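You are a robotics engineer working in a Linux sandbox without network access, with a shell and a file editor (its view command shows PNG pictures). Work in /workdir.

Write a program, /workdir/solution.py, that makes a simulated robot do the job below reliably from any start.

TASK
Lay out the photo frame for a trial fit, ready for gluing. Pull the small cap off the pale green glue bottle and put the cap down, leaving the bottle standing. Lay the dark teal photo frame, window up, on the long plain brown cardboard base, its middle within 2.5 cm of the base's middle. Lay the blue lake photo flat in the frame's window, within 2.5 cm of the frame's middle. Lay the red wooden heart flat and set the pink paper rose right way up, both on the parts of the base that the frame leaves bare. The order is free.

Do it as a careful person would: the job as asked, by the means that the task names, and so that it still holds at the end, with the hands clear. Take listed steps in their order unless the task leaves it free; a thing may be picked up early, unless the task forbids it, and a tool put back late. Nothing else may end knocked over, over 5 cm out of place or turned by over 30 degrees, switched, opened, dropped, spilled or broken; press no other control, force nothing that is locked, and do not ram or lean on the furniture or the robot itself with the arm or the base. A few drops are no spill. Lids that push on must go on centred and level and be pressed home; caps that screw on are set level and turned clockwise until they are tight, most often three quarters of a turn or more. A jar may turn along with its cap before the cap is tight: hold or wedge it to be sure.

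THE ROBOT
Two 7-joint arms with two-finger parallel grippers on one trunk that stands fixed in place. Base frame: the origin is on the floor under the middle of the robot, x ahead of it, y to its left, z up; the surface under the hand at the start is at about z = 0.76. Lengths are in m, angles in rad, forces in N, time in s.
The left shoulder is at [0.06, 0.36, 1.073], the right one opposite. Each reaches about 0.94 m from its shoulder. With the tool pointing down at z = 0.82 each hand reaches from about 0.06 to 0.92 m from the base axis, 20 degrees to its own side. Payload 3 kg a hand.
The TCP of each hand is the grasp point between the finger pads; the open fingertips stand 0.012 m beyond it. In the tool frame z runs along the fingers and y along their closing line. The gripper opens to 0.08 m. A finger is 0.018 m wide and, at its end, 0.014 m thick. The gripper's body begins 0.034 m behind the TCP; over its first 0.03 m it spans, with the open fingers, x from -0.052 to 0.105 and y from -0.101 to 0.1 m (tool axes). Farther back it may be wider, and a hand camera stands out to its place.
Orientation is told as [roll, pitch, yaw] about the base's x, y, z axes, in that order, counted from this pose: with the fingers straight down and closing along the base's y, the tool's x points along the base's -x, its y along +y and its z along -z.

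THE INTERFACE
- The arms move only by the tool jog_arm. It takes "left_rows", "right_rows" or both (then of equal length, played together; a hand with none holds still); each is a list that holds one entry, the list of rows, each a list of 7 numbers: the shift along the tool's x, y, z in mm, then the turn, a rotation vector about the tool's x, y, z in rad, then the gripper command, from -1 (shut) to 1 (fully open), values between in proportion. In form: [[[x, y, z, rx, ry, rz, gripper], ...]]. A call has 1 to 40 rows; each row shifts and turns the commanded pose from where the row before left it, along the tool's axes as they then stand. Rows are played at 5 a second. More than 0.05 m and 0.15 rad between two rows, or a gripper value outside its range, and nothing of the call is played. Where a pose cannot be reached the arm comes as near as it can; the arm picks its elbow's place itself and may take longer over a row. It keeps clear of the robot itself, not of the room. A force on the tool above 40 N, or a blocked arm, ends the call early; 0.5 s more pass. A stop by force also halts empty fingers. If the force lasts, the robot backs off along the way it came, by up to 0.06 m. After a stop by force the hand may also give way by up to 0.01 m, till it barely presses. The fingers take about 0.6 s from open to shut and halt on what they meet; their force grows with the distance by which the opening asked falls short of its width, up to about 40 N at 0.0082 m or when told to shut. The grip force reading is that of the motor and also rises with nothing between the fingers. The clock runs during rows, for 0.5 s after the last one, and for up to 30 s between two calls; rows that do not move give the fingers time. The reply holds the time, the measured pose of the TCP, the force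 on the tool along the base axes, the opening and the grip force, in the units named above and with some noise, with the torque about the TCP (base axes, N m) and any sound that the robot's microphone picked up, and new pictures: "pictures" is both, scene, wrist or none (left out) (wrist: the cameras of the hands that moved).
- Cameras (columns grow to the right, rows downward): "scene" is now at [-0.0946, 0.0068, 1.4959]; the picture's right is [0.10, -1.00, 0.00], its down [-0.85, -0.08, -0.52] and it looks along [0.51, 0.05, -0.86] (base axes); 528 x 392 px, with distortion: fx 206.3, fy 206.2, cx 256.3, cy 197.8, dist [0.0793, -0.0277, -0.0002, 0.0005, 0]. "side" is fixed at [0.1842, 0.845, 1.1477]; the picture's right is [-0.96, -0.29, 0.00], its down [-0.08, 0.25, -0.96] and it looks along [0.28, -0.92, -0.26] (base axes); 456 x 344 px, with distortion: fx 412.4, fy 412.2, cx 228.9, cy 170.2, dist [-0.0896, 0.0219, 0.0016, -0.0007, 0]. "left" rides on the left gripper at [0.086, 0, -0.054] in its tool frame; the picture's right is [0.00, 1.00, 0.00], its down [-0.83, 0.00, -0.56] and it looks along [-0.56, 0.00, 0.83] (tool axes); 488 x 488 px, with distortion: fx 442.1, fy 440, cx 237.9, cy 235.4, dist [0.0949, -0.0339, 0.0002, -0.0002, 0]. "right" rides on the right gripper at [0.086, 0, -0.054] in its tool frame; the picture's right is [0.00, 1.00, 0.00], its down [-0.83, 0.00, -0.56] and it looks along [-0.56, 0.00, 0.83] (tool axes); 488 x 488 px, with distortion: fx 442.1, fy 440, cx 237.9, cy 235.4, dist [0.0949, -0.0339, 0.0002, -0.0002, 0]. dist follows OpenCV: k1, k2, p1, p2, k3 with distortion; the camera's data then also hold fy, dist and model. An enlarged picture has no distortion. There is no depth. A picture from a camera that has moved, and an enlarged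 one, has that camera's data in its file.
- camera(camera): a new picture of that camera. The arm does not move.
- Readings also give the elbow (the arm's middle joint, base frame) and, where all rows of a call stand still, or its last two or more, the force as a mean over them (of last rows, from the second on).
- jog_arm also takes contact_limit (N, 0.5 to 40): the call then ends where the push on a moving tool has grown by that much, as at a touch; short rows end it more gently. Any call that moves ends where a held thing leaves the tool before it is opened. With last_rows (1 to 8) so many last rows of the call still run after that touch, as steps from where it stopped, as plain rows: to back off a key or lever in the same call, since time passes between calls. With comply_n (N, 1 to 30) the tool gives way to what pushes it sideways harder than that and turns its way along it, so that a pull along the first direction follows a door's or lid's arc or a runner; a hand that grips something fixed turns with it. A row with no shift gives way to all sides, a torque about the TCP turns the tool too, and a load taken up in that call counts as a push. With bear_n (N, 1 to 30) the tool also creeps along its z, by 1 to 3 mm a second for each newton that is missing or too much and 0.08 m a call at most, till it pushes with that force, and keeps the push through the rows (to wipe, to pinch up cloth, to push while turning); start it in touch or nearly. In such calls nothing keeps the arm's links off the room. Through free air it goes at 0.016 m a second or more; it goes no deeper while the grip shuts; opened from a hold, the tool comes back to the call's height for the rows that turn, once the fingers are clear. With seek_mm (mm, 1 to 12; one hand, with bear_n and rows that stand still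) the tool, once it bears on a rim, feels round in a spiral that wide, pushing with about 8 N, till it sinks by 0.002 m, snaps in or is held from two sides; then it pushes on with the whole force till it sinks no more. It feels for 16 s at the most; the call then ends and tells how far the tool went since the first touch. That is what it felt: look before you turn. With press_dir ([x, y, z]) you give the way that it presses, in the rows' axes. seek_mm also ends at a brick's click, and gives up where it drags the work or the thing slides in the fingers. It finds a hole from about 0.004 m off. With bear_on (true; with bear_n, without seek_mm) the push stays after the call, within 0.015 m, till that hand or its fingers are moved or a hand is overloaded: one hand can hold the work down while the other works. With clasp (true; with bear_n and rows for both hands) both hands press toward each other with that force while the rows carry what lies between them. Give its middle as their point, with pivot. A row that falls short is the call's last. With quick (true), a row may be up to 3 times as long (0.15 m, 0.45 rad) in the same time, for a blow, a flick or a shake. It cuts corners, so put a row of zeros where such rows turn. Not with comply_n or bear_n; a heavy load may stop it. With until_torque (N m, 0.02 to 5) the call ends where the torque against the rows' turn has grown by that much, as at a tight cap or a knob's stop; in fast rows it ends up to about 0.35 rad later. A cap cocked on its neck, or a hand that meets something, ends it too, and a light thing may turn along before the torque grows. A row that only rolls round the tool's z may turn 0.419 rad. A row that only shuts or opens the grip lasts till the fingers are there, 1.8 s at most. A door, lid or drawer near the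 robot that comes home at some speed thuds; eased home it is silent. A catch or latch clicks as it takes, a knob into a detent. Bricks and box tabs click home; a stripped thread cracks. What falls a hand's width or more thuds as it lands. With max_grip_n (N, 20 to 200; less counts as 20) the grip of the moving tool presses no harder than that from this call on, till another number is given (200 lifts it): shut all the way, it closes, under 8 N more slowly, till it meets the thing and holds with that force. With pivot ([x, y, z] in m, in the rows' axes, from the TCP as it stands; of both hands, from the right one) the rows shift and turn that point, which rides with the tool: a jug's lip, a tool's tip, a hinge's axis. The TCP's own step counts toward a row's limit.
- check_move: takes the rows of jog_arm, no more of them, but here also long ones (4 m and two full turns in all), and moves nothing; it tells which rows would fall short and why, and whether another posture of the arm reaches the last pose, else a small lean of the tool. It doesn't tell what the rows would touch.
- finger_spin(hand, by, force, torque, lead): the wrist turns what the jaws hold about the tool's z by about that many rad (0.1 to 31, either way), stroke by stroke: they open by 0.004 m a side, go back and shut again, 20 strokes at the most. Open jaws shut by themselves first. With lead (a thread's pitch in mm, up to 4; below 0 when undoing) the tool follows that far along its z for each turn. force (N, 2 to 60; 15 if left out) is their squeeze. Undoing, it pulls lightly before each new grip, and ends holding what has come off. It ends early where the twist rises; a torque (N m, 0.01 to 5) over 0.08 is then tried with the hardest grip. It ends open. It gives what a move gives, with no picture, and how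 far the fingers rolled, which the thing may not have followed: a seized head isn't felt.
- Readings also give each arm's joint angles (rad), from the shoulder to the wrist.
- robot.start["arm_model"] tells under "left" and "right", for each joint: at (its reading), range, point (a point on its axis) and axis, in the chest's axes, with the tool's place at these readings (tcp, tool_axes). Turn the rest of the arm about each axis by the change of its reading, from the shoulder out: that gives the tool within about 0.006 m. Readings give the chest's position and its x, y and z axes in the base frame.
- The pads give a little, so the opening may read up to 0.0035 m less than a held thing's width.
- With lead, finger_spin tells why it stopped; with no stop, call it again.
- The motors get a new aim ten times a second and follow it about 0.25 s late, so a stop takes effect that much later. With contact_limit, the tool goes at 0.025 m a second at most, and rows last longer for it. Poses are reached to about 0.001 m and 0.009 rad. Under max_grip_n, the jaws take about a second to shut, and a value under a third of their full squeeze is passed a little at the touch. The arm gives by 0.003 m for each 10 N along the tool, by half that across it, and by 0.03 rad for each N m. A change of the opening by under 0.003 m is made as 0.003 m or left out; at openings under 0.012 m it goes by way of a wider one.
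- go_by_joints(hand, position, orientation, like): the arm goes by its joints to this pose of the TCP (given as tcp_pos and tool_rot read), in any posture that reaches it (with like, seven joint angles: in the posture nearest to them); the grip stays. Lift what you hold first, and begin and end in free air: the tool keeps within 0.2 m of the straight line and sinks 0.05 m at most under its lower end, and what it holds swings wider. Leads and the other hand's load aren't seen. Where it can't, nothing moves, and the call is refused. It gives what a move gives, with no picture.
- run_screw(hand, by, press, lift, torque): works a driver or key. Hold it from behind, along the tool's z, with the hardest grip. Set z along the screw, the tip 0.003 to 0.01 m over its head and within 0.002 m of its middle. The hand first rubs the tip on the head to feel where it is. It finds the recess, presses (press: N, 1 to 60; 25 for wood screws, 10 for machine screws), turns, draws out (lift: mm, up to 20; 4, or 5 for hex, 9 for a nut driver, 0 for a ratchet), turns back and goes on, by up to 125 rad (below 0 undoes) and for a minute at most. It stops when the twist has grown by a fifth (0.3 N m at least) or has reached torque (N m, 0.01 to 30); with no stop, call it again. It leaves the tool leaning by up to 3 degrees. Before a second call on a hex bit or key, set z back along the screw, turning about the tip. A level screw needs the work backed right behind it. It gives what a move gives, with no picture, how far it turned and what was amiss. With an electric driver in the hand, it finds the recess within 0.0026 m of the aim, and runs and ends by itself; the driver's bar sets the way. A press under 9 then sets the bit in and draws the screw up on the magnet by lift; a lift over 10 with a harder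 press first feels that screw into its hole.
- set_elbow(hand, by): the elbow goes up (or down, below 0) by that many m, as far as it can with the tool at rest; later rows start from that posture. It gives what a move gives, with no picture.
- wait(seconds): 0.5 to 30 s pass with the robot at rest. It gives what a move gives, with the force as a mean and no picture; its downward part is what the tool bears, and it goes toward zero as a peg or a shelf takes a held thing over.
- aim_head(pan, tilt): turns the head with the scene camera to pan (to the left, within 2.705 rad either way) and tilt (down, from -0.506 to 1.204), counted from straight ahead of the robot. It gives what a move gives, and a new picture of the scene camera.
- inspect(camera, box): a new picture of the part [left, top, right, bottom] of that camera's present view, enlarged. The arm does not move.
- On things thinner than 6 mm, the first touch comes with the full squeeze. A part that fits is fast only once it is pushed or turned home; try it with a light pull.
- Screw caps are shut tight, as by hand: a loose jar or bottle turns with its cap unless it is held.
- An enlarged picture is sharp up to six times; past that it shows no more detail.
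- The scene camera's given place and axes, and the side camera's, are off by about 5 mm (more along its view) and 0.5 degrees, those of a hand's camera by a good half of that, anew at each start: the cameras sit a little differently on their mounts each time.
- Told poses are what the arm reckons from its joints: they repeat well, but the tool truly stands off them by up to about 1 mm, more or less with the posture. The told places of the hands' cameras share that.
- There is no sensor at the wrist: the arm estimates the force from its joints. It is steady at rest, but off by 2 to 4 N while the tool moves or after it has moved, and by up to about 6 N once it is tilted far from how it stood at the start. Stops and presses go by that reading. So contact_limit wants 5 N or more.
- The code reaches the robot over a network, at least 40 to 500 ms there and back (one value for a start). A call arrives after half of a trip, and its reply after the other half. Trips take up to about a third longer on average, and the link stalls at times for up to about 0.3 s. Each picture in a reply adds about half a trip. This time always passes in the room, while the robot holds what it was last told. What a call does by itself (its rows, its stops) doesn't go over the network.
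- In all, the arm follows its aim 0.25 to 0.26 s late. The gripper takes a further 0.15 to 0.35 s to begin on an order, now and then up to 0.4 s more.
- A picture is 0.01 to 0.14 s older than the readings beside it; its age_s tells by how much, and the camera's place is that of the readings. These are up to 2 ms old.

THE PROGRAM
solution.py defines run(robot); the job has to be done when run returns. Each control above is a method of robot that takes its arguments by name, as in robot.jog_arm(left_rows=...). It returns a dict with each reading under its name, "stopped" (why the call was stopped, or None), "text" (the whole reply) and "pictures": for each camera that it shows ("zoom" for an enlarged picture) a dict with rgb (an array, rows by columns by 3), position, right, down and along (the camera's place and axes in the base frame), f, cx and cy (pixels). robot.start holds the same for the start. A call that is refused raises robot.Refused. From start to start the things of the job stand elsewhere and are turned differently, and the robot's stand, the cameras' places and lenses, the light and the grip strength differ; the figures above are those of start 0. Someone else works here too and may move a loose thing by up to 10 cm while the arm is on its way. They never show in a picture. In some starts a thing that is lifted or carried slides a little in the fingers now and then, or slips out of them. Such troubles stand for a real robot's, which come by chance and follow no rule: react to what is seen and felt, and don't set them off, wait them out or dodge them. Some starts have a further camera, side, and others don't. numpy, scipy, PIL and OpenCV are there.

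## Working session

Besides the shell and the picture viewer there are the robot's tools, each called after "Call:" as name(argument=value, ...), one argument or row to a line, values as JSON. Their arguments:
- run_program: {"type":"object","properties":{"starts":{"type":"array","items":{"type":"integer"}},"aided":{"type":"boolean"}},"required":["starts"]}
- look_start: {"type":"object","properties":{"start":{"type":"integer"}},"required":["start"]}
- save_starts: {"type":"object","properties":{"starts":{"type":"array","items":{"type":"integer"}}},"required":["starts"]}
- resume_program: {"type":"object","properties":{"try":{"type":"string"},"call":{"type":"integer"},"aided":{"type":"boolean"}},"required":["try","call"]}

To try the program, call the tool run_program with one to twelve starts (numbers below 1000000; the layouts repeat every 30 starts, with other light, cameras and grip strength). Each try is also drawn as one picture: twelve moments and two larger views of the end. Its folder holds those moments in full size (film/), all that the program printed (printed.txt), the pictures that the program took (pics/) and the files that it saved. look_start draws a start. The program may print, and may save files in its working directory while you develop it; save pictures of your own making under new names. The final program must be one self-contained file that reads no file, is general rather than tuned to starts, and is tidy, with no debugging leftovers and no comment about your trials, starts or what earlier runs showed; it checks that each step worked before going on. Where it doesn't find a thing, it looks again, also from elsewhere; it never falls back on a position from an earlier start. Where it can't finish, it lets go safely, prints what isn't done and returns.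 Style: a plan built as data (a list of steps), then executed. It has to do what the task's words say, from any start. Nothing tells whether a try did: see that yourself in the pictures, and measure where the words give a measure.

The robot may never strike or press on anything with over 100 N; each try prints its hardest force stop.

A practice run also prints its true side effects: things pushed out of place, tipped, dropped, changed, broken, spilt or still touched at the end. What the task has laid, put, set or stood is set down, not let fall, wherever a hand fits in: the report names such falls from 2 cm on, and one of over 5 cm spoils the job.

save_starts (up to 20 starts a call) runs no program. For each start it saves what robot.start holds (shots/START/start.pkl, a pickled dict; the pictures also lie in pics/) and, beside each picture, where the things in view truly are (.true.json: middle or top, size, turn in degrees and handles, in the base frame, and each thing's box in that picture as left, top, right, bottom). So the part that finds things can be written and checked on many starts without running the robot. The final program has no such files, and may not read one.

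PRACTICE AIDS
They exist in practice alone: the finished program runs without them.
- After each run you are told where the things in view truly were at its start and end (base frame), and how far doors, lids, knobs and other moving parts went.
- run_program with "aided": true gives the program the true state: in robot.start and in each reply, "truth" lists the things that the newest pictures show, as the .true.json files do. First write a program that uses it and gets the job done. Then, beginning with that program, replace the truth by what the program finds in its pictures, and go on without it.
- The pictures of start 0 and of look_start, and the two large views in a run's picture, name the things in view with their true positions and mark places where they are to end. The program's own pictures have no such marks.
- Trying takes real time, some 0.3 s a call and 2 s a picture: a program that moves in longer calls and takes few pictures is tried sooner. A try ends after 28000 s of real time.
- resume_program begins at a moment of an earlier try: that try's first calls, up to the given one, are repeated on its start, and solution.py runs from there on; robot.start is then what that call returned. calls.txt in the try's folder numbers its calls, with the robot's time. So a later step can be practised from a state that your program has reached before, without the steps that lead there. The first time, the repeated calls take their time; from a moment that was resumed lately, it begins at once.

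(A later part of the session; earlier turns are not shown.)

```bash
cd /workdir; sed -n 1,260p src/f_work.py
```

```text
# ---------------------------------------------------------------- the work

CARRY_HEIGHT = 0.03  # of a thing's underside over the table: clear of a rose on the base
BOTTLE_GRIP_HEIGHT = 0.069
BOTTLE_LIFT = 0.013
OVERHANG = 0.032  # of the photo over the table's edge, so that a finger gets under it
PHOTO_POINTS = lattice(*[np.linspace(-0.5, 0.5, 4)] * 2, [0]) * SIZE['photo']

# Openings at which each thing is held.
HOLDS = {'bottle': (0.033, 0.043), 'cap': (0.0095, 0.017), 'frame': (0.015, 0.026), 'photo': (0.0006, 0.004),
         'heart': (0.017, 0.036), 'rose': (0.017, 0.03)}
# Closing line, grip point in the thing's own axes, and cost.
GRIPS = {'heart': [(90 * DEG, (0.006, 0), 0.1), (45 * DEG, (0.002, 0.0035), 0), (-45 * DEG, (0.002, -0.0035), 0)],
         'rose': [(closing * DEG, (0, 0), 0) for closing in range(0, 180, 30)]}


def tips_on(point, axes):
    """The pose that has the lowest edge of the fingertips at a point."""
    low_side = -np.sign(axes[2, 0]) * FINGER_HALF_WIDTH
    tilted = min(1.0, abs(axes[2, 0]) / 0.4)
    over = axes @ [0.4 * tilted * low_side, 0, FINGERTIP]
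    return Pose(point - at_height(over, axes[2] @ [low_side, 0, FINGERTIP]), axes)


def fingertips(pose, width):
    """Points on the ends of the fingers at an opening."""
    across = [side * (width / 2 + out) for side in (-1, 1) for out in (0, FINGER_THICKNESS + 0.002)]
    return pose.at + lattice([-FINGER_HALF_WIDTH, FINGER_HALF_WIDTH], across, [FINGERTIP]) @ pose.axes.T


def under_photo(foot, heading, slope, dip, roll, depth, width):
    """The pose whose lower finger reaches by depth under the near end of a photo that slopes up from its far end."""
    end = foot + SIZE['photo'][0] * (np.sin(slope) * UP - np.cos(slope) * flat(heading))
    axes = tool(heading, dip)
    return Pose(end + axes @ [width / 2, 0, depth - FINGERTIP], tool(heading, dip, roll))


def transfer(name, thing, goal, grip):
    """The poses of moving a flat thing: view, over it, grip, lifted, over the goal, and set down."""
    end = carried(grip, thing, goal)
    high = grip.at[2] - thing.at[2] + max(TABLE + CARRY_HEIGHT, thing.at[2] + 0.015)
    return [view_of(name, thing, grip.axes), shifted(grip, 0.025 * UP), grip, raised(grip, high), raised(end, high), end]


def bottle_grip(bottle):
    """The side grip of a standing bottle, with the fingers along its yaw."""
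    return Pose(bottle.at + BOTTLE_GRIP_HEIGHT * UP, tool(bottle.yaw, 6 * DEG))


class Job(Bench):
    """The steps of the work, and the checks on them."""

    def __init__(self, robot):
        super().__init__(robot)
        self.bottle_home = None
        self.bottle_turn = 0.0
        self.cap_off = self.reviewed = False

    # ---- taking and setting down

    def grasp(self, hand, name, force=20):
        if hand.jaws(0, force):
            raise Setback(f'the fingers caught on something at the {name}')
        self.check_hold(hand, name)

    @staticmethod
    def check_hold(hand, name):
        least, most = HOLDS[name]
        if not least <= hand.opening <= most:
            raise Setback(f'the {name} is not in the fingers (opening {hand.opening:.4f} m)')

    def lower(self, hand, name, pose):
        """Lowers what a hand holds to a pose, or till it rests; it may have slid down in the fingers."""
        if hand.pose.at[2] > pose.at[2] + 0.03:
            hand.move(shifted(pose, 0.025 * UP), step=0.015)
        if hand.feel(shifted(pose, 0.0002 * UP)):
            hand.play([shifted(hand.pose, 0.0007 * UP)], 0.003)
        self.check_hold(hand, name)

    def set_down(self, hand, name, pose):
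        self.lower(hand, name, pose)
        hand.jaws(hand.opening + 0.016)
        hand.move(shifted(hand.pose, 0.05 * UP), step=0.015)

    def finger_cost(self, pose, width, name):
        """Grows as the open fingers come near other things."""
        tips = fingertips(pose, width)
        below = [other for other, thing in self.things.items() if thing.at[2] + SIZE[other][2] < tips[:, 2].min() + 0.002]
        return 60 * max(0, 0.012 - self.space(tips, name, *below).min())

    def let_go(self, side):
        """After a setback: sets down what a hand may still hold, and draws it clear."""
        hand = getattr(self, side)
        if hand.asked == 0:
            hand.jaws(0, 20)
            if hand.opening > HOLDS['photo'][1]:
                hand.feel(Pose(at_height(hand.pose.at, TABLE), hand.pose.axes))
                hand.play([shifted(hand.pose, 0.001 * UP)], 0.003)
            hand.jaws(OPEN if hand is self.left else hand.opening + 0.02)
        clear = backed(hand.pose, 0.06 if hand is self.left else 0.03)
        if hand.pose.at[2] < TRAVEL_HEIGHT:
            hand.play([clear, raised(clear, TRAVEL_HEIGHT)], 0.015)
        if hand is self.left:
            self.bottle_held = False
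            self.things.pop('bottle', None)

    # ---- bottle and cap

    def bottle_spot(self):
        """A clear place for the bottle that both hands reach, away from the rest of the work."""
        places = lattice(np.arange(self.edge + 0.06, 0.62, 0.01), np.arange(0.16, 0.42, 0.01), [TABLE])
        work = np.min([box_gap(box_of(name, self.things[name]), places)
                       for name in ('frame', 'photo', 'base') if name in self.things], axis=0, initial=1.0)
        reach = np.linalg.norm((places - self.right.arm.shoulder)[:, :2], axis=1)
        score = (4 * np.minimum(self.space(places, 'bottle'), 0.055) + 2 * np.minimum(work, 0.13)
                 - 3 * np.maximum(reach - 0.82, 0) - 0.3 * np.linalg.norm(places[:, :2] - [0.5, 0.3], axis=1))
        return places[np.argmax(score)]

    def bottle_way(self, start, goal):
        """The poses that carry the bottle low over the table, round other things, to a goal."""
        bends = (start.at + goal.at) / 2 + lattice(*[np.linspace(-0.12, 0.12, 13)] * 2, [0])
        ways = np.concatenate([np.linspace(start.at, bends, 12), np.linspace(bends, goal.at, 12)])
        costs = (200 * (np.maximum(0.035 - self.space(ways, 'bottle'), 0) ** 2).sum(0)
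                 + (np.linalg.norm(np.diff(ways, axis=0), axis=2) ** 2).sum(0) * 20 + (ways[..., 0].min(0) < self.edge + 0.04))
        bend = Thing(bends[np.argmin(costs)], start.yaw + wrap(goal.yaw - start.yaw) / 2)
        return [shifted(bottle_grip(place), BOTTLE_LIFT * UP) for place in (start, bend, goal)] + [bottle_grip(goal)]

    def take_bottle(self, goal_for):
        """Takes the bottle by its side with the left hand and stands it where goal_for says for that heading."""
        hand = self.left

        def options(bottle):
            found = []
            for swerve in np.arange(-60, 46, 15) * DEG:
                bottle = bottle._replace(yaw=bearing(bottle.at - hand.arm.shoulder) + swerve)
                grip = bottle_grip(bottle)
                found.append(Option([view_of('bottle', bottle, tool(bottle.yaw, 25 * DEG)), backed(grip, 0.08), grip,
                                     *self.bottle_way(bottle, goal_for(bottle.yaw))], 0.1 * abs(swerve), bottle))
            return found

        route = self.sight(hand, 'bottle', options)
        bottle, grip = route.note, route.poses[2]
        for distance in (0.08, 0.04):
            hand.move(backed(grip, distance), step=0.015)
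            if not self.measure(hand, 'bottle') or apart(self.things['bottle'].at, bottle.at) > 0.02:
                raise Setback('the bottle is no longer where it was seen')
        if hand.feel(grip, step=0.004):
            raise Setback('the left hand met something on its way to the bottle')
        self.grasp(hand, 'bottle')
        self.bottle_held = True
        self.bottle_home = bottle.at if self.bottle_home is None else self.bottle_home
        self.carry_bottle(goal_for(bottle.yaw))

    def held_bottle(self):
        return Thing(at_height(self.left.pose.at, TABLE), bearing(self.left.pose.axes[:, 2]))

    def carry_bottle(self, goal):
        start = self.held_bottle()
        *way, end = self.bottle_way(start, goal)
        try:
            self.left.move(*way, step=0.012)
            self.lower(self.left, 'bottle', end)
        finally:
            self.things['bottle'] = self.held_bottle()
            self.bottle_turn += wrap(self.things['bottle'].yaw - start.yaw)

    def hold_bottle(self):
        spot = self.bottle_spot()
        self.take_bottle(lambda heading: Thing(spot, -90 * DEG))

    def cap_routes(self):
        """Ways to take the cap from the side opposite the left hand, pull it off and stand it beside the bottle."""
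        bottle = self.held_bottle()
        places = np.array([bottle.at + reach * flat(bottle.yaw + side * DEG)
                           for reach in (0.06, 0.08) for side in range(-60, 61, 20)])
        off_way = np.linalg.norm(places[:, None] - np.linspace(bottle.at, self.bottle_home, 20), axis=2).min(1)
        scores = (2 * np.minimum(self.space(places, 'bottle'), 0.035) + 2 * np.minimum(places[:, 0] - self.edge, 0.06)
                  + np.minimum(off_way, 0.06) + 0.1 * places[:, 1])
        seat, options = Thing(bottle.at + CAP_SEAT * UP, 0.0), []
        for dip, (place, score) in product((55 * DEG, 65 * DEG), zip(places, scores)):
            grip = Pose(seat.at + 0.017 * UP, tool(bottle.yaw + np.pi, dip))
            end = carried(grip, seat, Thing(place, 0.0))
            options.append(Option([backed(grip, 0.06), grip, shifted(grip, 0.028 * UP), raised(end, grip.at[2] + 0.028), end],
                                  -10 * score, place))
        return options

    def uncap(self):
        hand = self.right
        hand.asked = 0.035
        route = hand.begin(self.cap_routes(), self.room(hand))
        planned = self.held_bottle()
        for _ in range(3):
            if not self.measure(hand, 'bottle'):
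                raise Setback('the top of the bottle did not show')
            if nozzle_shows(self.view, self.things['bottle']):
                self.cap_off = True
                return
            if apart(self.things['bottle'].at, self.left.pose.at) < 0.008:
                break
            self.left.jaws(0.055)
            if self.measure(hand, 'bottle'):
                self.left.move(bottle_grip(planned._replace(at=self.things['bottle'].at)), step=0.005)
            self.grasp(self.left, 'bottle')
        shift = self.things['bottle'].at - planned.at
        _, grip, pulled, over, end = (shifted(pose, shift) for pose in route.poses)
        hand.move(backed(grip, 0.03), step=0.01)
        if hand.feel(grip, step=0.003):
            raise Setback('the right hand met something on its way to the cap')
        self.grasp(hand, 'cap')
        hand.move(pulled, step=0.003)
        self.check_hold(hand, 'cap')
        self.cap_off = True
        hand.move(over, step=0.015)
        self.set_down(hand, 'cap', end)
        self.things['cap'] = Thing(route.note + shift, 0.0)

    def return_bottle(self):
        hand = self.left

        def home(heading):
            return Thing(self.bottle_home, heading - self.bottle_turn)

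        if self.bottle_held:
            self.carry_bottle(home(self.held_bottle().yaw))
        else:
            self.take_bottle(home)
        self.bottle_held = False
        hand.jaws(OPEN)
        hand.move(backed(hand.pose, 0.08), step=0.012)
        if not self.measure(hand, 'bottle'):
            raise Setback('the bottle does not show where it was stood')
        self.cap_off = nozzle_shows(self.view, self.things['bottle'])

    def bottle_stands_free(self):
        if self.bottle_held or 'bottle' not in self.things:
            return False
        return self.bottle_home is None or (apart(self.things['bottle'].at, self.bottle_home) < 0.03
                                            and abs(self.bottle_turn) < 20 * DEG)

    # ---- frame, heart and rose

    def frame_on_base(self):
        frame, base = self.things.get('frame'), self.things.get('base')
        return (self.known('frame', 'base') and apart(frame.at, base.at) < 0.012
                and abs(wrap(frame.yaw - base.yaw - np.pi / 2, np.pi)) < 15 * DEG)

    def frame_goal(self):
        """The frame lies across the base, which leaves both ends of the base bare."""
        base = self.things['base']
        return self.things['frame'] if self.frame_on_base() else Thing(base.at + SIZE['base'][2] * UP, base.yaw + np.pi / 2)

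    def lay_frame(self):
        hand, base = self.right, self.look('base')
        if self.frame_on_base():
            return
        border = (SIZE['frame'][1] + WINDOW[1]) / 4

        def options(frame):
            found = []
            for side, facing, crossing in product((-1, 1), (0, np.pi), (-np.pi / 2, np.pi / 2)):
```

```bash
cd /workdir; sed -n 260,500p src/f_work.py
```

```text
            for side, facing, crossing in product((-1, 1), (0, np.pi), (-np.pi / 2, np.pi / 2)):
                for axes, cost in leanings(frame.yaw + facing, frame.at, hand.arm.shoulder):
                    grip = tips_on(to_world(frame, [0, side * border, WINDOW_FLOOR + 0.002]), axes)
                    poses = transfer('frame', frame, Thing(base.at + SIZE['base'][2] * UP, base.yaw + crossing), grip)
                    found.append(Option(poses, cost + sum(self.finger_cost(pose, 0.04, 'frame') for pose in (grip, poses[-1]))))
            return found

        _, above, grip, lifted, over, end = self.sight(hand, 'frame', options).poses
        frame = self.things['frame']
        hand.asked = 0.04
        hand.move(shifted(above, 0.02 * UP), above, step=0.02)
        if hand.feel(shifted(grip, (TABLE - frame.at[2]) * UP), step=0.0015):
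            hand.move(shifted(hand.pose, 0.002 * UP), step=0.003)
        self.grasp(hand, 'frame')
        self.photo_seated = False
        try:
            hand.move(raised(lifted, hand.pose.at[2] + 0.01), over, step=0.015)
            self.set_down(hand, 'frame', end)
        finally:
            spin = bearing(hand.pose.axes[:, 1]) - bearing(grip.axes[:, 1])
            self.presume('frame', hand.pose.at + turned(spin * UP) @ (frame.at - grip.at), frame.yaw + spin)
        self.look('base')

    def on_bare_base(self, name):
        if not self.known(name, 'base'):
            return False
        middle = at_height(self.things[name].at, 0)
        return (box_gap(box_of('base', self.things['base']), middle) < -0.017
                and box_gap(box_of('frame', self.frame_goal()), middle) > SIZE[name][1] / 2 + 0.003)

    def off_frame_place(self, name):
        """Whether the heart or the rose leaves room for the frame and the fingers that bring it."""
        if not {name, 'base'} <= set(self.things) or self.on_bare_base(name):
            return True
        return box_gap(box_of('frame', self.frame_goal()), at_height(self.things[name].at, 0)) > 0.035

    def bare_spot(self, name):
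        """The middle of the base's bare end that falls to the heart or the rose."""
        base = self.things['base']
        shift = to_local(base, self.frame_goal().at)[0]
        ends = [to_world(base, [shift / 2 + side * (SIZE['base'][0] + SIZE['frame'][1]) / 4, 0, SIZE['base'][2]])
                for side in (-1, 1)]
        own = self.things[name].at
        other = self.things.get({'heart': 'rose', 'rose': 'heart'}[name])
        if other is None:
            return min(ends, key=lambda end: apart(end, own))
        costs = [apart(ends[k], own) + apart(ends[1 - k], other.at) + (apart(ends[k], other.at) < 0.05) for k in (0, 1)]
        return ends[int(np.argmin(costs))]

    def lay_trim(self, name):
        """Moves the heart or the rose onto a bare end of the base."""
        hand, width = self.right, SIZE[name][1] + 0.018
        if not (self.known(name) and self.frame_on_base()):
            self.look('base')
        if self.on_bare_base(name):
            return

        def options(thing):
            found, spot = [], self.bare_spot(name)
            for (closing, offset, cost), side, spin in product(GRIPS[name], (-1, 1), (-60 * DEG, 0, 60 * DEG)):
                for axes, lean_cost in leanings(thing.yaw + closing + side * np.pi / 2, thing.at, hand.arm.shoulder):
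                    grip = tips_on(to_world(thing, [*offset, 0.001]), axes)
                    poses = transfer(name, thing, Thing(spot, thing.yaw + spin), grip)
                    crowding = sum(self.finger_cost(pose, width, name) for pose in (grip, poses[-1]))
                    found.append(Option(poses, cost + lean_cost + 0.05 * abs(spin) + crowding))
            return found

        _, above, grip, lifted, over, end = self.sight(hand, name, options).poses
        hand.asked = width
        hand.move(above, shifted(grip, 0.016 * UP), step=0.015)
        hand.feel(shifted(grip, -0.008 * UP))
        if hand.pose.at[2] > grip.at[2] + 0.002:
            raise Setback(f'the fingers came down on something at the {name}')
        hand.move(shifted(hand.pose, 0.0007 * UP), step=0.003)
        self.grasp(hand, name)
        try:
            hand.move(lifted, over, step=0.015)
            self.set_down(hand, name, end)
        finally:
            self.presume(name, hand.pose.at, 0.0)
        self.look('base')

    # ---- photo

    def leans(self, photo):
        """Whether a photo that is not on the frame lies partly on the frame or the base."""
        points = to_world(photo, PHOTO_POINTS) * [1, 1, 0]
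        gap = min(box_gap(box_of(name, self.things[name]), points).min() for name in ('frame', 'base'))
        return gap < 0 and photo.at[2] <= self.things['frame'].at[2]

    def press_spot(self, photo):
        """Where the fingertips press on the photo: in its middle or, so as not to bend one that leans, at its low edge."""
        if not self.leans(photo):
            return Thing(to_world(photo, [0.006, 0, 0]), photo.yaw)
        edges = [Thing(photo.at + reach * flat(photo.yaw + turn * DEG), photo.yaw + turn * DEG)
                 for reach, turn in ((0.032, 0), (0.019, 90), (0.032, 180), (0.019, 270))]
        return max(edges, key=lambda edge: self.space(to_world(edge, lattice([0], [-0.02, 0.02], [0])), 'photo').min())

    def slide_photo(self, path_for):
        """Presses on the photo with both fingertips and slides it along the places that path_for gives."""
        hand = self.right

        def options(photo):
            photo = photo._replace(yaw=wrap(photo.yaw, np.pi))
            found, spot, path = [], self.press_spot(photo), path_for(photo)
            for facing in (0, np.pi):
                for axes, cost in leanings(spot.yaw + facing, photo.at, hand.arm.shoulder):
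                    press = tips_on(spot.at + SIZE['photo'][2] * UP, axes)
                    found.append(Option([view_of('photo', photo, axes), shifted(press, 0.012 * UP), press,
                                         *[carried(press, photo, place) for place in path]], cost, path[-1]))
            return found

        route = self.sight(hand, 'photo', options)
        _, above, press, *path = route.poses
        photo = self.things['photo']
        hand.asked = 0.024
        hand.move(shifted(above, 0.02 * UP), above, step=0.02)
        if not hand.feel(shifted(press, (TABLE - 0.008 - photo.at[2]) * UP)):
            raise Setback('the fingers did not meet the photo')
        if photo.at[2] == TABLE and not self.leans(photo) and not refine(hand_view(hand.picture()), 'photo', photo):
            raise Setback('the photo is no longer where it was seen')
        hand.play([shifted(pose, (hand.pose.at[2] - press.at[2]) * UP) for pose in path], 0.008, bear_n=5)
        self.presume('photo', *route.note)
        hand.move(shifted(hand.pose, 0.03 * UP), step=0.01)

    def way_clear(self, photo):
        """The place to which a leaning photo is best drawn off what it leans on."""
        shifts = np.array([reach * flat(way) for reach in (0.03, 0.05, 0.07, 0.09) for way in ROUND])
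        points = to_world(photo, PHOTO_POINTS) + np.linspace(0, shifts, 6)[:, :, None]
        crowding = (np.maximum(0.012 - self.space(points, 'photo'), 0) ** 2).sum(2)
        lengths, ends = np.linalg.norm(shifts, axis=1), photo.at + shifts
        costs = (lengths * (1 + 3000 * crowding.mean(0)) + 1000 * crowding[-1]
                 + 0.3 * np.linalg.norm(ends[:, :2] - [self.edge, 0], axis=1) + (ends[:, 0] < self.edge + 0.05))
        return [photo._replace(at=ends[np.argmin(costs)])]

    def way_to_edge(self, photo):
        """Two places by which the photo slides clear of other things till it juts over the table's edge."""
        if self.leans(photo):
            return self.way_clear(photo)
        last = self.edge - OVERHANG + SIZE['photo'][0] / 2
        back, aside, end_y = lattice([-0.03, 0, 0.05, 0.12], np.arange(-3, 16) * 0.02, np.arange(-3, 5) * 0.04).T
        bends = np.stack(np.broadcast_arrays(np.maximum(last, photo.at[0] - back), photo.at[1] + aside, photo.at[2]), 1)
        ends = np.stack(np.broadcast_arrays(last, end_y, photo.at[2]), 1)
        middles = np.concatenate([np.linspace(photo.at, bends, 8), np.linspace(bends, ends, 14)])
        crowding = np.maximum(0.025 - self.space(middles[:, :, None] + PHOTO_POINTS, 'photo').min(2), 0) ** 2
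        lengths = np.linalg.norm(np.diff(middles, axis=0), axis=2).sum(0)
        best = np.argmin(500 * crowding.sum(0) + lengths + 0.3 * np.abs(end_y - 0.02))
        return [Thing(bends[best], photo.yaw if back[best] == aside[best] == 0 else 0.0), Thing(ends[best], 0.0)]

    def juts_out(self):
        photo = self.things['photo']
        return (abs(self.edge - photo.at[0] + SIZE['photo'][0] / 2 - OVERHANG) < 0.006
                and abs(wrap(photo.yaw, np.pi)) < 8 * DEG)

    def photo_routes(self):
        """Ways to pinch the jutting photo, stand its far end in the window and let it down on the lower finger."""
        photo, window = self.things['photo'], self.window_at(WINDOW_FLOOR)
        heading = wrap(photo.yaw, np.pi)
        foot = at_height(photo.at + flat(heading) * SIZE['photo'][0] / 2, TABLE)
        options = []
        for roll, facing, dip in product((np.pi / 2, -np.pi / 2), (0, np.pi), np.array([46, 54, 62]) * DEG):
            scoop = [under_photo(foot + 0.002 * part * flat(heading), heading, 14 * DEG * part, (49 - 9 * part) * DEG,
                                 roll, 0.017, OPEN) for part in (0, 0.5, 1)]
            before = shifted(scoop[0], -0.004 * flat(heading))
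            way = window.yaw + facing
            goal = window.at + 0.0005 * UP + (WINDOW[0] / 2 - 0.01) * flat(way)
            stood = under_photo(goal, way, dip + 2 * DEG, dip, roll, 0.014, 0)
            lowered = [under_photo(goal, way, slope, dip + part * (62 * DEG - dip), roll, 0.012, 0.03)
                       for part, slope in zip((0.25, 0.5, 0.75, 1), np.linspace(dip - 7 * DEG, 16 * DEG, 5)[1:])]
            options.append(Option([backed(before, 0.07), before, *scoop, shifted(scoop[-1], [0.04, 0, 0.045]),
                                   shifted(stood, 0.025 * UP), stood, *lowered, shifted(lowered[-1], -0.014 * flat(way))],
                                  abs(dip - 46 * DEG)))
        return options

    def carry_photo(self):
        """Slides the photo to the table's edge, as it is too thin to be taken off the top, and lays it in the window."""
        hand = self.right
        self.look_at_edge()
        for _ in range(3):
            if 'photo' not in self.things or not self.juts_out():
                self.slide_photo(self.way_to_edge)
            self.look('frame')
            self.look('photo', np.arange(-90, 91, 30) * DEG)
            if self.juts_out():
                break
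        else:
            raise Setback('the photo did not come to the edge of the table')
        poses = hand.begin(self.photo_routes(), self.room(hand, 'photo')).poses
        (_, before, *scoop, lifted, over, stood), (*lowered, drawn) = poses[:8], poses[8:]
        hand.move(before, step=0.01)
        hand.move(*scoop, step=0.005)
        self.grasp(hand, 'photo', force=200)
        try:
            hand.move(lifted, over, step=0.015)
            hand.move(stood, step=0.005)
            self.check_hold(hand, 'photo')
        finally:
            self.presume('photo', hand.pose.at + 0.04 * hand.pose.axes[:, 2], bearing(hand.pose.axes[:, 2]))
        hand.jaws(0.03)
        hand.move(*lowered, step=0.005)
        hand.move(drawn, shifted(drawn, 0.04 * UP), step=0.005)

    def way_to_window(self, photo):
        window = self.window_at(0)
        return [Thing(at_height(window.at, photo.at[2]), photo.yaw + wrap(window.yaw - photo.yaw, np.pi))]

    def look_at_window(self):
        self.look('frame', self.things['frame'].yaw + np.array([-15, 0, 15, 165, 180, 195]) * DEG)

    def lay_photo(self):
        """Brings the photo to the window or, where it already lies on the frame, slides it to the middle."""
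        photo = self.things['photo'] if self.known('photo') else self.look('photo')
        if self.photo_seated:
            return
        if photo.at[2] > self.things['frame'].at[2]:
            self.slide_photo(self.way_to_window)
        else:
            self.carry_photo()
        self.look_at_window()

    def review(self):
        """Looks once more at the finished work."""
        self.look('base')
        self.find('frame')
        self.look_at_window()
        self.reviewed = True
```

```bash
cd /workdir; cat src/d_vision.py
```

```text
# ---------------------------------------------------------------- seeing

FINGERS_IN_VIEW = 0.27  # a hand camera's picture is used down to this tangent; the fingers lie below
PHOTO_PRINT = (0.091, 0.058)  # the picture inside the photo's white margin
COLLAR_HEIGHT = 0.102  # the bottle is known by its purple collar
NOZZLE_WIDTH = 0.012
PATCH = {'heart': (0.027, 0.031), 'rose': (0.023, 0.026), 'bottle': (0.022, 0.029)}  # sides of the coloured patch
LEAST_SCORE = {'base': 0.45, 'frame': 0.5, 'photo': 0.35, 'heart': 0.55, 'rose': 0.5, 'bottle': 0.35}

Outline = namedtuple('Outline', 'thing sides scale')  # how much of each side shows, and seen size over true size


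def ramp(values, none, full):
    return np.clip((values - none) / (full - none), 0, 1)


def smooth(layer, cells):
    return cv2.blur(cv2.blur(layer.astype(np.float32), (int(cells) | 1,) * 2), (int(cells) | 1,) * 2)


# How much a colour looks like each thing: log red and blue against green, and log green, all against the table's.
LOOKS = {
    'frame': lambda red, blue, light: ramp(red, -0.1, -0.22) * ramp(blue - red, 0.15, 0.28) * ramp(light, -0.55, -0.85),
    'base': lambda red, blue, light: ramp(red - blue, 0.14, 0.26) * ramp(blue, -0.06, -0.14) * ramp(red, -0.02, 0.04)
                                     * ramp(red, 0.4, 0.3) * ramp(light, -1.1, -0.8),
    'photo': lambda red, blue, light: ramp(blue - red, 0.08, 0.24) * ramp(light + blue, -1.0, -0.75) - ramp(blue, -0.15, -0.3),
    'heart': lambda red, blue, light: ramp(red, 0.3, 0.55) * ramp(blue, -0.12, 0.0),
    'rose': lambda red, blue, light: ramp(red, 0.08, 0.18) * ramp(blue, -0.1, -0.02) * ramp(red - blue, 0.02, 0.1),
    'bottle': lambda red, blue, light: ramp(red, 0.0, 0.06) * ramp(blue, 0.02, 0.08) * ramp(red - blue, 0.16, 0.08)
                                       * ramp(light, -0.4, -0.8),
    'glue': lambda red, blue, light: ramp(red, -0.01, -0.05) * ramp(red + blue, -0.05, -0.12),
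}


def pixels_of(picture, points):
    """Columns and rows at which a picture shows points."""
    local = (points - picture['position']) @ np.array([picture['right'], picture['down'], picture['along']]).T
    x, y = (local[..., k] / np.maximum(local[..., 2], 0.001) for k in (0, 1))
    k1, k2, p1, p2, k3 = picture.get('dist', np.zeros(5))
    square = np.minimum(x * x + y * y, 2.5)
    radial = 1 + square * (k1 + square * (k2 + square * k3))
    return (picture['cx'] + picture['f'] * (x * radial + 2 * p1 * x * y + p2 * (square + 2 * x * x)),
            picture['cy'] + picture.get('fy', picture['f']) * (y * radial + p1 * (square + 2 * y * y) + 2 * p2 * x * y))


def rectangle(size, count=12, part=0.84):
    """Points along the ends and the long sides of a level rectangle, their outward normals and their tangents."""
    normals = np.repeat([[1, 0, 0], [-1, 0, 0], [0, 1, 0], [0, -1, 0]], count, axis=0)
    tangents = np.cross(UP, normals)
    along = np.tile(np.linspace(-part / 2, part / 2, count), 4)[:, None]
    return (normals / 2 + along * tangents) * [*size, 0], normals, tangents


class View:
    """Pictures from one place, redrawn as a square-celled chart of the table's plane."""

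    def __init__(self, pictures, middle, span, step, lowest=np.inf):
        self.eye, self.step = pictures[0]['position'], step
        self.origin = np.asarray(middle[:2]) - span / 2
        cells = np.arange(int(span / step)) * step
        self.places = np.stack(np.broadcast_arrays(self.origin[0] + cells[:, None], self.origin[1] + cells, TABLE), -1)
        total, weights = 0, 0
        for picture in pictures:
            height, width = picture['rgb'].shape[:2]
            column, row = (values.astype(np.float32) for values in pixels_of(picture, self.places))
            last = min(height - 1, picture['cy'] + lowest * picture['f'])
            weight = np.maximum(np.min([column, width - 1 - column, row, last - row], axis=0), 0)
            colours = cv2.GaussianBlur(picture['rgb'].astype(np.float32), (0, 0), 0.8)
            total = total + weight[..., None] * np.log(cv2.remap(colours, column, row, cv2.INTER_LINEAR) + 8)
            weights = weights + weight
        self.seen = weights > 0
        self.logs = total / np.maximum(weights, 1e-6)[..., None]
        self.tint = None

    def balance(self, edge):
        """Tells colours apart from that of the bare table nearby, which changes with the light."""
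        tint = self.logs - self.logs[..., 1:2] * np.float32([1, 0, 1])
        tint = tint[..., [0, 2, 1]]
        table = self.seen & (self.places[..., 0] > edge + 0.005) & (self.places[..., 0] < edge + 0.75)
        table = table if table.sum() > 1000 else self.seen
        low, high = np.percentile(tint[table][:, 2], [65, 95])
        white = np.median(tint[table & (tint[..., 2] >= low) & (tint[..., 2] <= high)], axis=0)
        self.tint = tint - white
        for _ in range(3):
            bare = table & (np.abs(self.tint[..., :2]).max(-1) < 0.05) & (self.tint[..., 2] > -0.35)
            self.tint = tint - white - smooth((tint - white) * bare[..., None], 90) / (smooth(bare, 90) + 0.01)[..., None]
        return self

    def like(self, name):
        return (LOOKS[name](*np.moveaxis(self.tint, -1, 0)) * self.seen).astype(np.float32)

    def scale(self, z):
        """How much larger things at a height are drawn on the chart."""
        return (self.eye[2] - TABLE) / (self.eye[2] - z)

    def place(self, cell, z):
        """The point at a height that a cell of the chart shows."""
        drawn = self.origin + self.step * np.asarray(cell)
        return at_height(self.eye[:2] + (drawn - self.eye[:2]) / self.scale(z), z)

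    def at_level(self, z):
        """The points at a height that all the cells show."""
        return self.eye + (self.places - self.eye) / self.scale(z)

    def sample(self, layer, points, outside=np.nan):
        """What a layer of the chart holds where it shows points."""
        drawn = self.eye[:2] + (points[..., :2] - self.eye[:2]) * self.scale(points[..., 2:])
        cells = np.moveaxis((drawn - self.origin) / self.step, -1, 0)
        return ndimage.map_coordinates(layer.astype(np.float32), cells, order=1, cval=outside)

    def covered(self, box, margin):
        """The cells that show a box, or come within a margin of it."""
        levels = np.linspace(box.top, TABLE, int((box.top - TABLE) / 0.015) + 2)
        return np.any([box_gap(box, self.at_level(z)) < margin for z in levels], axis=0)

    def best_rectangle(self, layers, allowed, size, z, rate, fineness):
        """Tries a level rectangle at every yaw and allowed cell; gives the best score, and its middle and yaw.

        The layers are shrunk till it is about fineness cells wide and turned so that it lies along their columns.
        """
        extent = np.array(size) * self.scale(z) / self.step
        count = int(len(allowed) * min(1, fineness / extent[1]))
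        shrink = len(allowed) / count
        layers = cv2.resize(np.dstack([*layers, allowed]).astype(np.float32), (count, count), interpolation=cv2.INTER_AREA)
        best = -1.0, self.eye, 0.0
        for yaw in np.linspace(0, np.pi, int(1.8 * max(fineness, 17)), endpoint=False):
            warp = cv2.getRotationMatrix2D((count / 2, count / 2), -yaw / DEG, 1) + [[0, 0, count // 4], [0, 0, count // 4]]
            spun = cv2.warpAffine(layers, warp, (count * 3 // 2,) * 2)
            score = np.where(spun[..., -1] > 0.5, rate(spun[..., :-1], *(extent / shrink).round().astype(int)), -1)
            row, column = np.unravel_index(np.argmax(score), score.shape)
            if score[row, column] > best[0]:
                cell = (cv2.invertAffineTransform(warp) @ [column, row, 1])[::-1]
                best = score[row, column], self.place((cell + 0.5) * shrink - 0.5, z), yaw
        return best

    def snap(self, layer, guess, size, depth=0.0, reach=0.006):
        """Fits a level rectangle to the line where a layer falls off.

        A solid one of some depth shows its lower edge on the sides that face the camera.
        """
        outline, normals, tangents = rectangle(size)
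        levers = np.column_stack([normals[:, :2], -(outline * tangents).sum(1), np.abs(normals[:, :2]) / 2])
        layer = np.where(self.seen, layer, np.nan)
        for reach in (reach, 0.6 * reach, 0.5 * reach):
            facing = ((to_local(guess, self.eye) - outline) * normals).sum(1) > 0
            offsets = np.arange(-reach - 0.001, reach + 0.00101, 0.00025)
            local = ((outline - depth * facing[:, None] * UP)[:, None, None] + offsets[:, None, None] * normals[:, None, None]
                     + np.linspace(-0.003, 0.003, 7)[:, None] * tangents[:, None, None])
            profile = self.sample(layer, to_world(guess, local)).mean(2)
            fall = np.nan_to_num(profile[:, :-8] - profile[:, 8:])
            peak = fall.max(1, keepdims=True)
            crest = np.maximum(fall - 0.7 * peak, 0) * (np.abs(np.arange(fall.shape[1]) - fall.argmax(1)[:, None]) < 8)
            miss = crest @ offsets[4:-4] / (crest.sum(1) + 1e-9)
            clear = ramp(peak[:, 0], 0.03, 0.15)
            fit = optimize.least_squares(lambda x: np.r_[clear * (levers @ x - miss), 0.05 * x[:2], 0.005 * x[2], 0.3 * x[3:]],
                                         np.zeros(5), loss='cauchy', f_scale=0.0008, x_scale=[1, 1, 20, 1, 1]).x
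            guess = Thing(to_world(guess, [*fit[:2], 0]), guess.yaw + fit[2])
        in_view = np.isfinite(profile).all(1).reshape(4, -1).sum(1)
        sides = (clear * (np.abs(levers @ fit - miss) < 0.0015)).reshape(4, -1).sum(1) / np.maximum(in_view, 3)
        return Outline(guess, sides, 1 + fit[3:].sum() / sum(size))

    def patches(self, evidence, z, thinnest=0.0):
        """Middle at a height, and short and long side, of each patch of evidence, without its hollows and thin spurs."""
        solid = (smooth(evidence, 0.0015 / self.step) > 0.5).astype(np.uint8)
        brush = cv2.getStructuringElement(cv2.MORPH_ELLIPSE, (int(thinnest * self.scale(z) / self.step) | 1,) * 2)
        for contour in cv2.findContours(cv2.morphologyEx(solid, cv2.MORPH_OPEN, brush), cv2.RETR_EXTERNAL, cv2.CHAIN_APPROX_SIMPLE)[0]:
            hull = cv2.convexHull(contour)
            moments = cv2.moments(hull)
            if moments['m00'] > 6:
                sides = (np.sort(cv2.minAreaRect(hull)[1]) + 1) * self.step / self.scale(z)
                yield self.place(np.array([moments['m01'], moments['m10']]) / moments['m00'], z), sides

    def table_edge(self, start, end, ys):
        """The first x, coming toward the robot, at which the colour changes all along the table's front; or None."""
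        xs = np.arange(start, end, -self.step / 2)
        points = lattice(xs, ys, [TABLE]).reshape(len(xs), len(ys), 3)
        colours = np.dstack([self.sample(np.where(self.seen, self.logs[..., k], np.nan), points) for k in range(3)])
        change = np.percentile(np.nan_to_num(np.abs(colours[8:] - colours[:-8]).max(-1)), 35, axis=1)
        if change.max() < 0.06:
            return None
        first = np.argmax(change >= 0.06)
        crest = np.maximum(change[first:first + 14] - 0.7 * change[first:first + 14].max(), 0)
        return xs[first + 4] - self.step / 2 * (crest @ np.arange(len(crest))) / crest.sum()

    def free_space(self, edge, boxes):
        """A layer that tells how far each place is from anything on the table but these boxes."""
        odd = self.seen & (self.places[..., 0] > edge + 0.02) & (np.abs(self.tint[..., :2]).max(-1) > 0.18)
        for box in boxes:
            odd &= ~self.covered(box, 0.015)
        return ndimage.distance_transform_edt(~ndimage.binary_opening(odd)) * self.step


def box_mean(layers, length, width):
    return cv2.blur(layers, (width | 1, length | 1), borderType=cv2.BORDER_CONSTANT)


def filled(layers, length, width):
    """Rates rectangles by the evidence in them and none beside them. Layers: evidence, and where it is known."""
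    rim = max(2, width // 5)
    means = [box_mean(layers[..., :2], *extent) for extent in ((length, width), (rim, width), (length, rim))]
    inside, ends, sides = (mean[..., 0] / np.maximum(mean[..., 1], 0.45) for mean in means)
    beside = [np.roll(np.maximum(mean, 0), way * (extent // 2 + rim), axis) for way in (-1, 1)
              for axis, (mean, extent) in enumerate(((ends, length), (sides, width)))]
    return (inside - 0.7 * np.max(beside, axis=0) - 0.3 * np.mean(beside, axis=0)) * (0.7 + 0.3 * means[0][..., 1])


def margined(layers, length, width):
    """Rates rectangles by the evidence in them and a light margin round them. Layers: as for filled, and lightness."""
    known, light, margin = layers[..., 1] > 0.99, layers[..., 2], 0
    for way, (axis, extent, strip) in product((-1, 1), ((0, length, (1, width)), (1, width, (length, 1)))):
        rise = ramp(np.roll(light, way, axis) - np.roll(light, -way, axis), 0.05, 0.3)
        rise *= np.roll(known, 1, axis) & np.roll(known, -1, axis)
        margin += np.roll(box_mean(rise, *strip), way * (extent // 2), axis) / 4
    return margin * (0.4 + 0.6 * box_mean(layers[..., 0], length, width))


def hand_view(picture):
    """The chart of a hand camera's picture, about as fine as the picture."""
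    distance = (TABLE - picture['position'][2]) / picture['along'][2]
    step = 1.1 * distance / picture['f']
    return View([picture], picture['position'] + distance * picture['along'], 560 * step, step, FINGERS_IN_VIEW)


def heart_shape(points):
    """Which points lie on a heart whose lobes point along x."""
    x, y = points[..., 0], np.abs(points[..., 1])
    return (np.hypot(x - 0.0063, y - 0.0078) < 0.0082) | ((x < 0.0063) & (y < np.minimum(x + 0.0145, 0.014)))


def nozzle_shows(view, bottle):
    """Whether the top of the bottle is purple, as it is without the cap."""
    nozzle = bottle.at + lattice([-0.001, 0.001], [-0.001, 0.001], [CAP_SEAT + 0.003, CAP_SEAT + 0.007])
    return view.sample(view.like('bottle'), nozzle, 0).mean() > 0.25


def spot_patch(view, name, allowed, z):
    """Finds a small thing by the size of its patch of colour."""
    found = [(0.0, None)]
    height = COLLAR_HEIGHT if name == 'bottle' else SIZE[name][2] / 2
    for spur in (0, NOZZLE_WIDTH) if name == 'bottle' else (0,):
        for middle, sides in view.patches(view.like(name) * allowed, z + height, spur):
            score, thing = np.prod(np.minimum(sides / PATCH[name], PATCH[name] / sides)), Thing(at_height(middle, z), 0.0)
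            around = middle + lattice(*[np.linspace(-0.008, 0.008, 7)] * 2, [0])
            if name == 'rose':
                score *= np.percentile(view.sample(view.tint[..., 0], around, 0), 70) < 0.55  # paler than the heart
            elif name == 'bottle' and score > LEAST_SCORE[name]:
                score *= nozzle_shows(view, thing) == bool(spur)
                score *= ramp(view.sample(view.like('glue'), around - 0.025 * UP, 0).mean(), 0.05, 0.25)
            found.append((score, thing))
    return max(found, key=lambda item: item[0])


def spot(view, name, allowed, z, cover=()):
    """Where a thing that lies at about a height is best seen among the allowed cells: a score, and the thing."""
    if name in PATCH:
        return spot_patch(view, name, allowed, z)
    known = view.seen
    for box in cover:
        known = known & ~view.covered(box, 0.002)
    size = PHOTO_PRINT if name == 'photo' else SIZE[name][:2]
    rate, fineness = (margined, 38) if name == 'photo' and view.step < 0.0015 else (filled, 18)
    layers = [view.like(name) * known, known, view.logs[..., 0]]
    score, middle, yaw = view.best_rectangle(layers, allowed, size, z + SIZE[name][2], rate, fineness)
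    return score, Thing(at_height(middle, z), yaw)


def refine(view, name, thing):
    """Measures a spotted thing closely; gives None where its outline does not show well enough."""
    z, height = thing.at[2], SIZE[name][2]
    if name == 'heart':
        evidence, points = view.like(name), lattice(*[np.linspace(-0.02, 0.02, 41)] * 2, [height / 2])
        hearts = [Thing(thing.at - 0.0017 * flat(yaw), yaw) for yaw in np.arange(0, 360, 3) * DEG]
        return min(hearts, key=lambda heart: np.abs(view.sample(evidence, to_world(heart, points), 0) - heart_shape(points)).sum())
    if name in PATCH:
        return thing
    top = thing._replace(at=thing.at + height * UP)
    if name == 'photo':
        outline = view.snap(-view.logs[..., 0], top, PHOTO_PRINT, reach=0.004)
        if outline.sides[:2].max() < 0.6 or outline.sides[2:].min() < 0.65:
            return None
    else:
        outline = view.snap(view.like(name), top, SIZE[name][:2], height, reach=0.008)
    return Thing(at_height(outline.thing.at, z), outline.thing.yaw)


def window_outline(view, frame):
    """The rim of the frame's window, which need not be cut in its very middle; None while something lies there."""
    top = frame._replace(at=frame.at + SIZE['frame'][2] * UP)
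    inside = to_world(top, lattice(*[np.linspace(-0.5, 0.5, 15)] * 2, [0]) * [*WINDOW, 0])
    if view.sample(view.like('frame'), inside, 0).mean() < 0.8:
        return None
    return view.snap(-view.logs.mean(-1), top, WINDOW, reach=0.004)


def lies_within(view, rim, photo):
    """Whether the photo rests nowhere on the window's rim.

    A dark line has to show between the rim and the white margin. At the near end the rim hides
    that line, so there the photo has to stop well short of it.
    """
    near, offset = np.sign(to_local(rim, view.eye)[0]), to_local(rim, photo.at)
    points, normals, _ = rectangle(np.array(WINDOW) - 0.0012, count=60, part=0.98)
    line = view.sample(view.tint[..., 2], to_world(rim, points[normals[:, 0] != near]), 0)
    return np.sort(line)[-3] < -0.5 and near * offset[0] < 0.0045 and apart(rim.at, photo.at) < 0.012


def survey_pictures(robot):
    """Enlarged pictures of the head camera that cover the table."""
    whole = robot.aim_head(pan=0.0, tilt=0.82)['pictures']['scene']
    height, width = whole['rgb'].shape[:2]
    pictures = []
    for xs, ys in product(((0.13, 0.6), (0.58, 1.25)), ((-0.6, 0.02), (-0.02, 0.58))):
        corners = np.column_stack(pixels_of(whole, lattice(xs, ys, [TABLE]))).clip(0, [width - 1, height - 1])
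        box = [int(value) for value in (*corners.min(0), *corners.max(0))]
        pictures.append(robot.inspect(camera='scene', box=box)['pictures']['zoom'])
    return pictures
```

```bash
cd /workdir; cat dev/spy.py dev/exp_bottle.py dev/mka.sh dev/shots.py dev/sub.py; ls runs | tail -30
```

```text
# ======== development only: logs calls, pictures and errors against the truth
import pickle, traceback
NAMES={'bottle':'glue bottle','frame':'photo frame','base':'cardboard base','photo':'lake photo','heart':'wooden heart','rose':'rolled paper rose','cap':'glue bottle cap'}
TRUTH={}; SHOTS=[]; LOG=[]
def log(*a): LOG.append(' '.join(map(str,a)))
def note(rep):
    tr=rep.get('truth')
    if tr:
        if isinstance(tr,dict): tr=tr.get('things',tr)
        for t in tr:
            if 'centre' in t: TRUTH[t['name']]=t
    return rep
def true_thing(name):
    t=TRUTH.get(NAMES[name])
    if t is None: return None
    if name=='photo':
        c=np.array(t['own_corners']); return Thing(np.r_[c.mean(0)[:2],c[:,2].min()],bearing(c[2]+c[3]-c[1]-c[0]))
    return Thing(np.r_[t['centre'][:2],t['foot_top_z'][0]],(t['yaw']+90-5*(name=='base'))*DEG)
class Spy:
    def __init__(s,robot):
        s.r=robot; s.start=note(robot.start); s.Refused=robot.Refused; s.n=0; s.tag='survey'; s.job=None
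    def __getattr__(s,k):
        def call(**a):
            s.n+=1
            rep=note(getattr(s.r,k)(**a))
            for c,p in (rep.get('pictures') or {}).items():
                SHOTS.append(dict(call=s.n,tag='survey' if c in('scene','zoom') else s.tag,cam=c,pic={k:v for k,v in p.items() if k!='rgb'},png=cv2.imencode('.png',p['rgb'])[1],truth={n:true_thing(n) and tuple(true_thing(n)) for n in NAMES},
                    known={n:tuple(t) for n,t in s.job.things.items()},edge=s.job.edge,error=getattr(s.job,c).pose.axes@getattr(s.job,c).camera_error if c in('left','right') else s.job.head_error))
            if k in('jog_arm','go_by_joints'):
                h=a.get('hand') or ('left' if 'left_rows' in a else 'right')
                log(f"  {s.n} t={rep['t']} {k[:3]} {h[0]} n={len(a.get(h+'_rows',[[]])[0])} p={rep[h+'_tcp_pos']} F={rep[h+'_contact_force']} op={rep[h+'_opening']} {rep['stopped'] or ''}")
            return rep
        return call
_spot,_spotted,_see,_measure,_edge,_true,_carry_out,_run,_init=spot,Bench.spotted,Bench.see,Bench.measure,Bench.look_at_edge,Bench.true_cameras,carry_out,run,Job.__init__
def spot(view,name,*a):
    r=_spot(view,name,*a); view.score=r[0]; return r
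def miss(name,t):
    T=true_thing(name)
    if not t: return 'NONE'
    return f'{np.round(t.at,4)} {t.yaw/DEG:.1f}'+('' if T is None else f' err {np.round(1000*(t.at-T.at),1)} {wrap(t.yaw-T.yaw,2*np.pi if name=="heart" else np.pi)/DEG*(name not in("rose","bottle")):.1f}')
def bow():
    t=TRUTH.get('lake photo')
    return '' if not t else f" corners {[round(1000*(c[2]-TABLE)) for c in t['own_corners']]} top {round(1000*(t['top_z']-TABLE))}"
def spotted(self,view,name,allowed):
    t=_spotted(self,view,name,allowed)
    if view.eye[2]>1.4: log(' survey',name,f'{view.score:.2f}',miss(name,t))
    return t
def see(self,view,name):
    r=_see(self,view,name); log(' see',self.robot.n,name,f'{view.score:.2f}',miss(name,r and self.things[name]),bow() if name=='photo' else ''); return r
def measure(self,hand,name):
    self.robot.tag=name; r=_measure(self,hand,name)
    if name in('frame','photo') and self.window: log(' window',np.round(1000*self.window.thing.at[:2],1),np.round(self.window.sides,1),round(self.window.scale,3),'seated',self.photo_seated)
    return r
def look_at_edge(self):
    self.robot.tag='edge'; e=self.edge; _edge(self); log(' edge',round(e,4),'->',round(self.edge,4))
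def true_cameras(self):
    _true(self); log(' trued',np.round(1000*self.right.camera_error,1),np.round(1000*self.head_error,1))
def init(self,robot): _init(self,robot); robot.job=self
Bench.spotted,Bench.see,Bench.measure,Bench.look_at_edge,Job.__init__=spotted,see,measure,look_at_edge,init
PLAN=[s._replace(action=true_cameras) if s.action is _true else s for s in PLAN]
def carry_out(job,step):
    if not step.is_done(job): log('STEP',step.goal,job.robot.n)
    _carry_out(job,step)
_print=print
def print(*a): log('PRINT',*a); _print(*a)
def run(robot):
    try: _run(Spy(robot))
    except Exception: print(traceback.format_exc())
    finally:
        open('log.txt','w').write('\n'.join(LOG)+'\n'); pickle.dump(SHOTS,open('shots.pkl','wb'))

# ======== development only: watches the bottle in the hand
def watch(job,tag):
    job.robot.tag=tag; job.left.picture(); p=job.left.pose
    b,c=(np.array(TRUTH[n]['centre']) for n in('glue bottle','glue bottle cap'))
    F=np.column_stack([flat(bearing(p.axes[:,2])),flat(bearing(p.axes[:,2])+np.pi/2),UP]); ax=(c-b)@F
    log('W',job.robot.n,tag,'t',job.left.reading['t'],'hand',np.round(p.at,3),'rel',np.round(1000*(b-p.at)@F),'tilt fwd',round(np.arctan2(ax[0],ax[2])/DEG),'side',round(np.arctan2(ax[1],ax[2])/DEG),'foot',TRUTH['glue bottle'].get('foot_top_z'),'F',job.left.reading['left_contact_force'],job.left.opening)
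def carry(job,goal):
    start=job.held_bottle(); a,b,c,end=job.bottle_way(start,goal); hand=job.left
    watch(job,'grip'); hand.move(a,step=0.012); watch(job,'lift')
    for p,q in((a,b),(b,c)):
        n=int(1+np.linalg.norm(q.at-p.at)/0.05); turn=Rotation.from_matrix(p.axes.T@q.axes).as_rotvec()
        for k in range(1,n+1):
            hand.play([Pose(p.at+k/n*(q.at-p.at),p.axes@turned(k/n*turn))],0.012); watch(job,'go')
    job.lower(hand,'bottle',end); watch(job,'down')
    job.things['bottle']=job.held_bottle(); job.bottle_turn+=wrap(job.things['bottle'].yaw-start.yaw)
    hand.jaws(0.05); watch(job,'loose'); hand.move(bottle_grip(job.held_bottle()._replace(at=at_height(TRUTH['glue bottle']['centre'],TABLE))),step=0.005); job.grasp(hand,'bottle')
Job.carry_bottle=carry
PLAN=[PLAN[0],PLAN[2],TIDYING[1],PLAN[2],TIDYING[1]]
cd /workdir; cat src/[a-g]_*.py > final.py; cat final.py dev/spy.py "$@" > solution.py; python3 -c "import solution"
import sys,pickle,cv2,numpy as np
sys.path.insert(0,'/workdir')
from mont import mont
def load(run):
    S=pickle.load(open(f'/workdir/runs/{run}/shots.pkl','rb'))
    for s in S: s['pic']['rgb']=cv2.imdecode(s['png'],1); s['run']=run
    return S
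def lab(s):
    im=s['pic']['rgb'].copy(); cv2.putText(im,f"{s['run'][:3]}/{s['run'][9:]} {s['call']} {s['tag']}",(5,24),0,0.8,(255,255,0),2); return im
if __name__=='__main__':
    ims=[]
    for a in sys.argv[3:]:
        run,*sel=a.split(':'); 
        for s in load(run):
            if not sel or s['tag'] in sel or str(s['call']) in sel or s['cam'] in sel: ims.append(lab(s))
    mont(ims,int(sys.argv[1]),'/tmp/m.png',float(sys.argv[2]))
def sub(p,*pairs):
    s=open(p).read()
    for a,b in pairs:
        assert s.count(a)==1,(a,s.count(a)); s=s.replace(a,b)
    open(p,'w').write(s)
def between(p,a,b,new):
    s=open(p).read(); i=s.index(a); j=s.index(b,i) if b else len(s); open(p,'w').write(s[:i]+new+s[j:])
015_start37
015_start39
015_start40
015_start41
015_start43
015_start44
015_start45
015_start46
015_start48
015_start50
015_start51
015_start54
016_start39
017_start39
018_start39
019_start39
020_start0
020_start1
020_start10
020_start11
020_start2
020_start3
020_start4
020_start5
020_start6
020_start7
020_start8
020_start9
021_start10
021_start5
```

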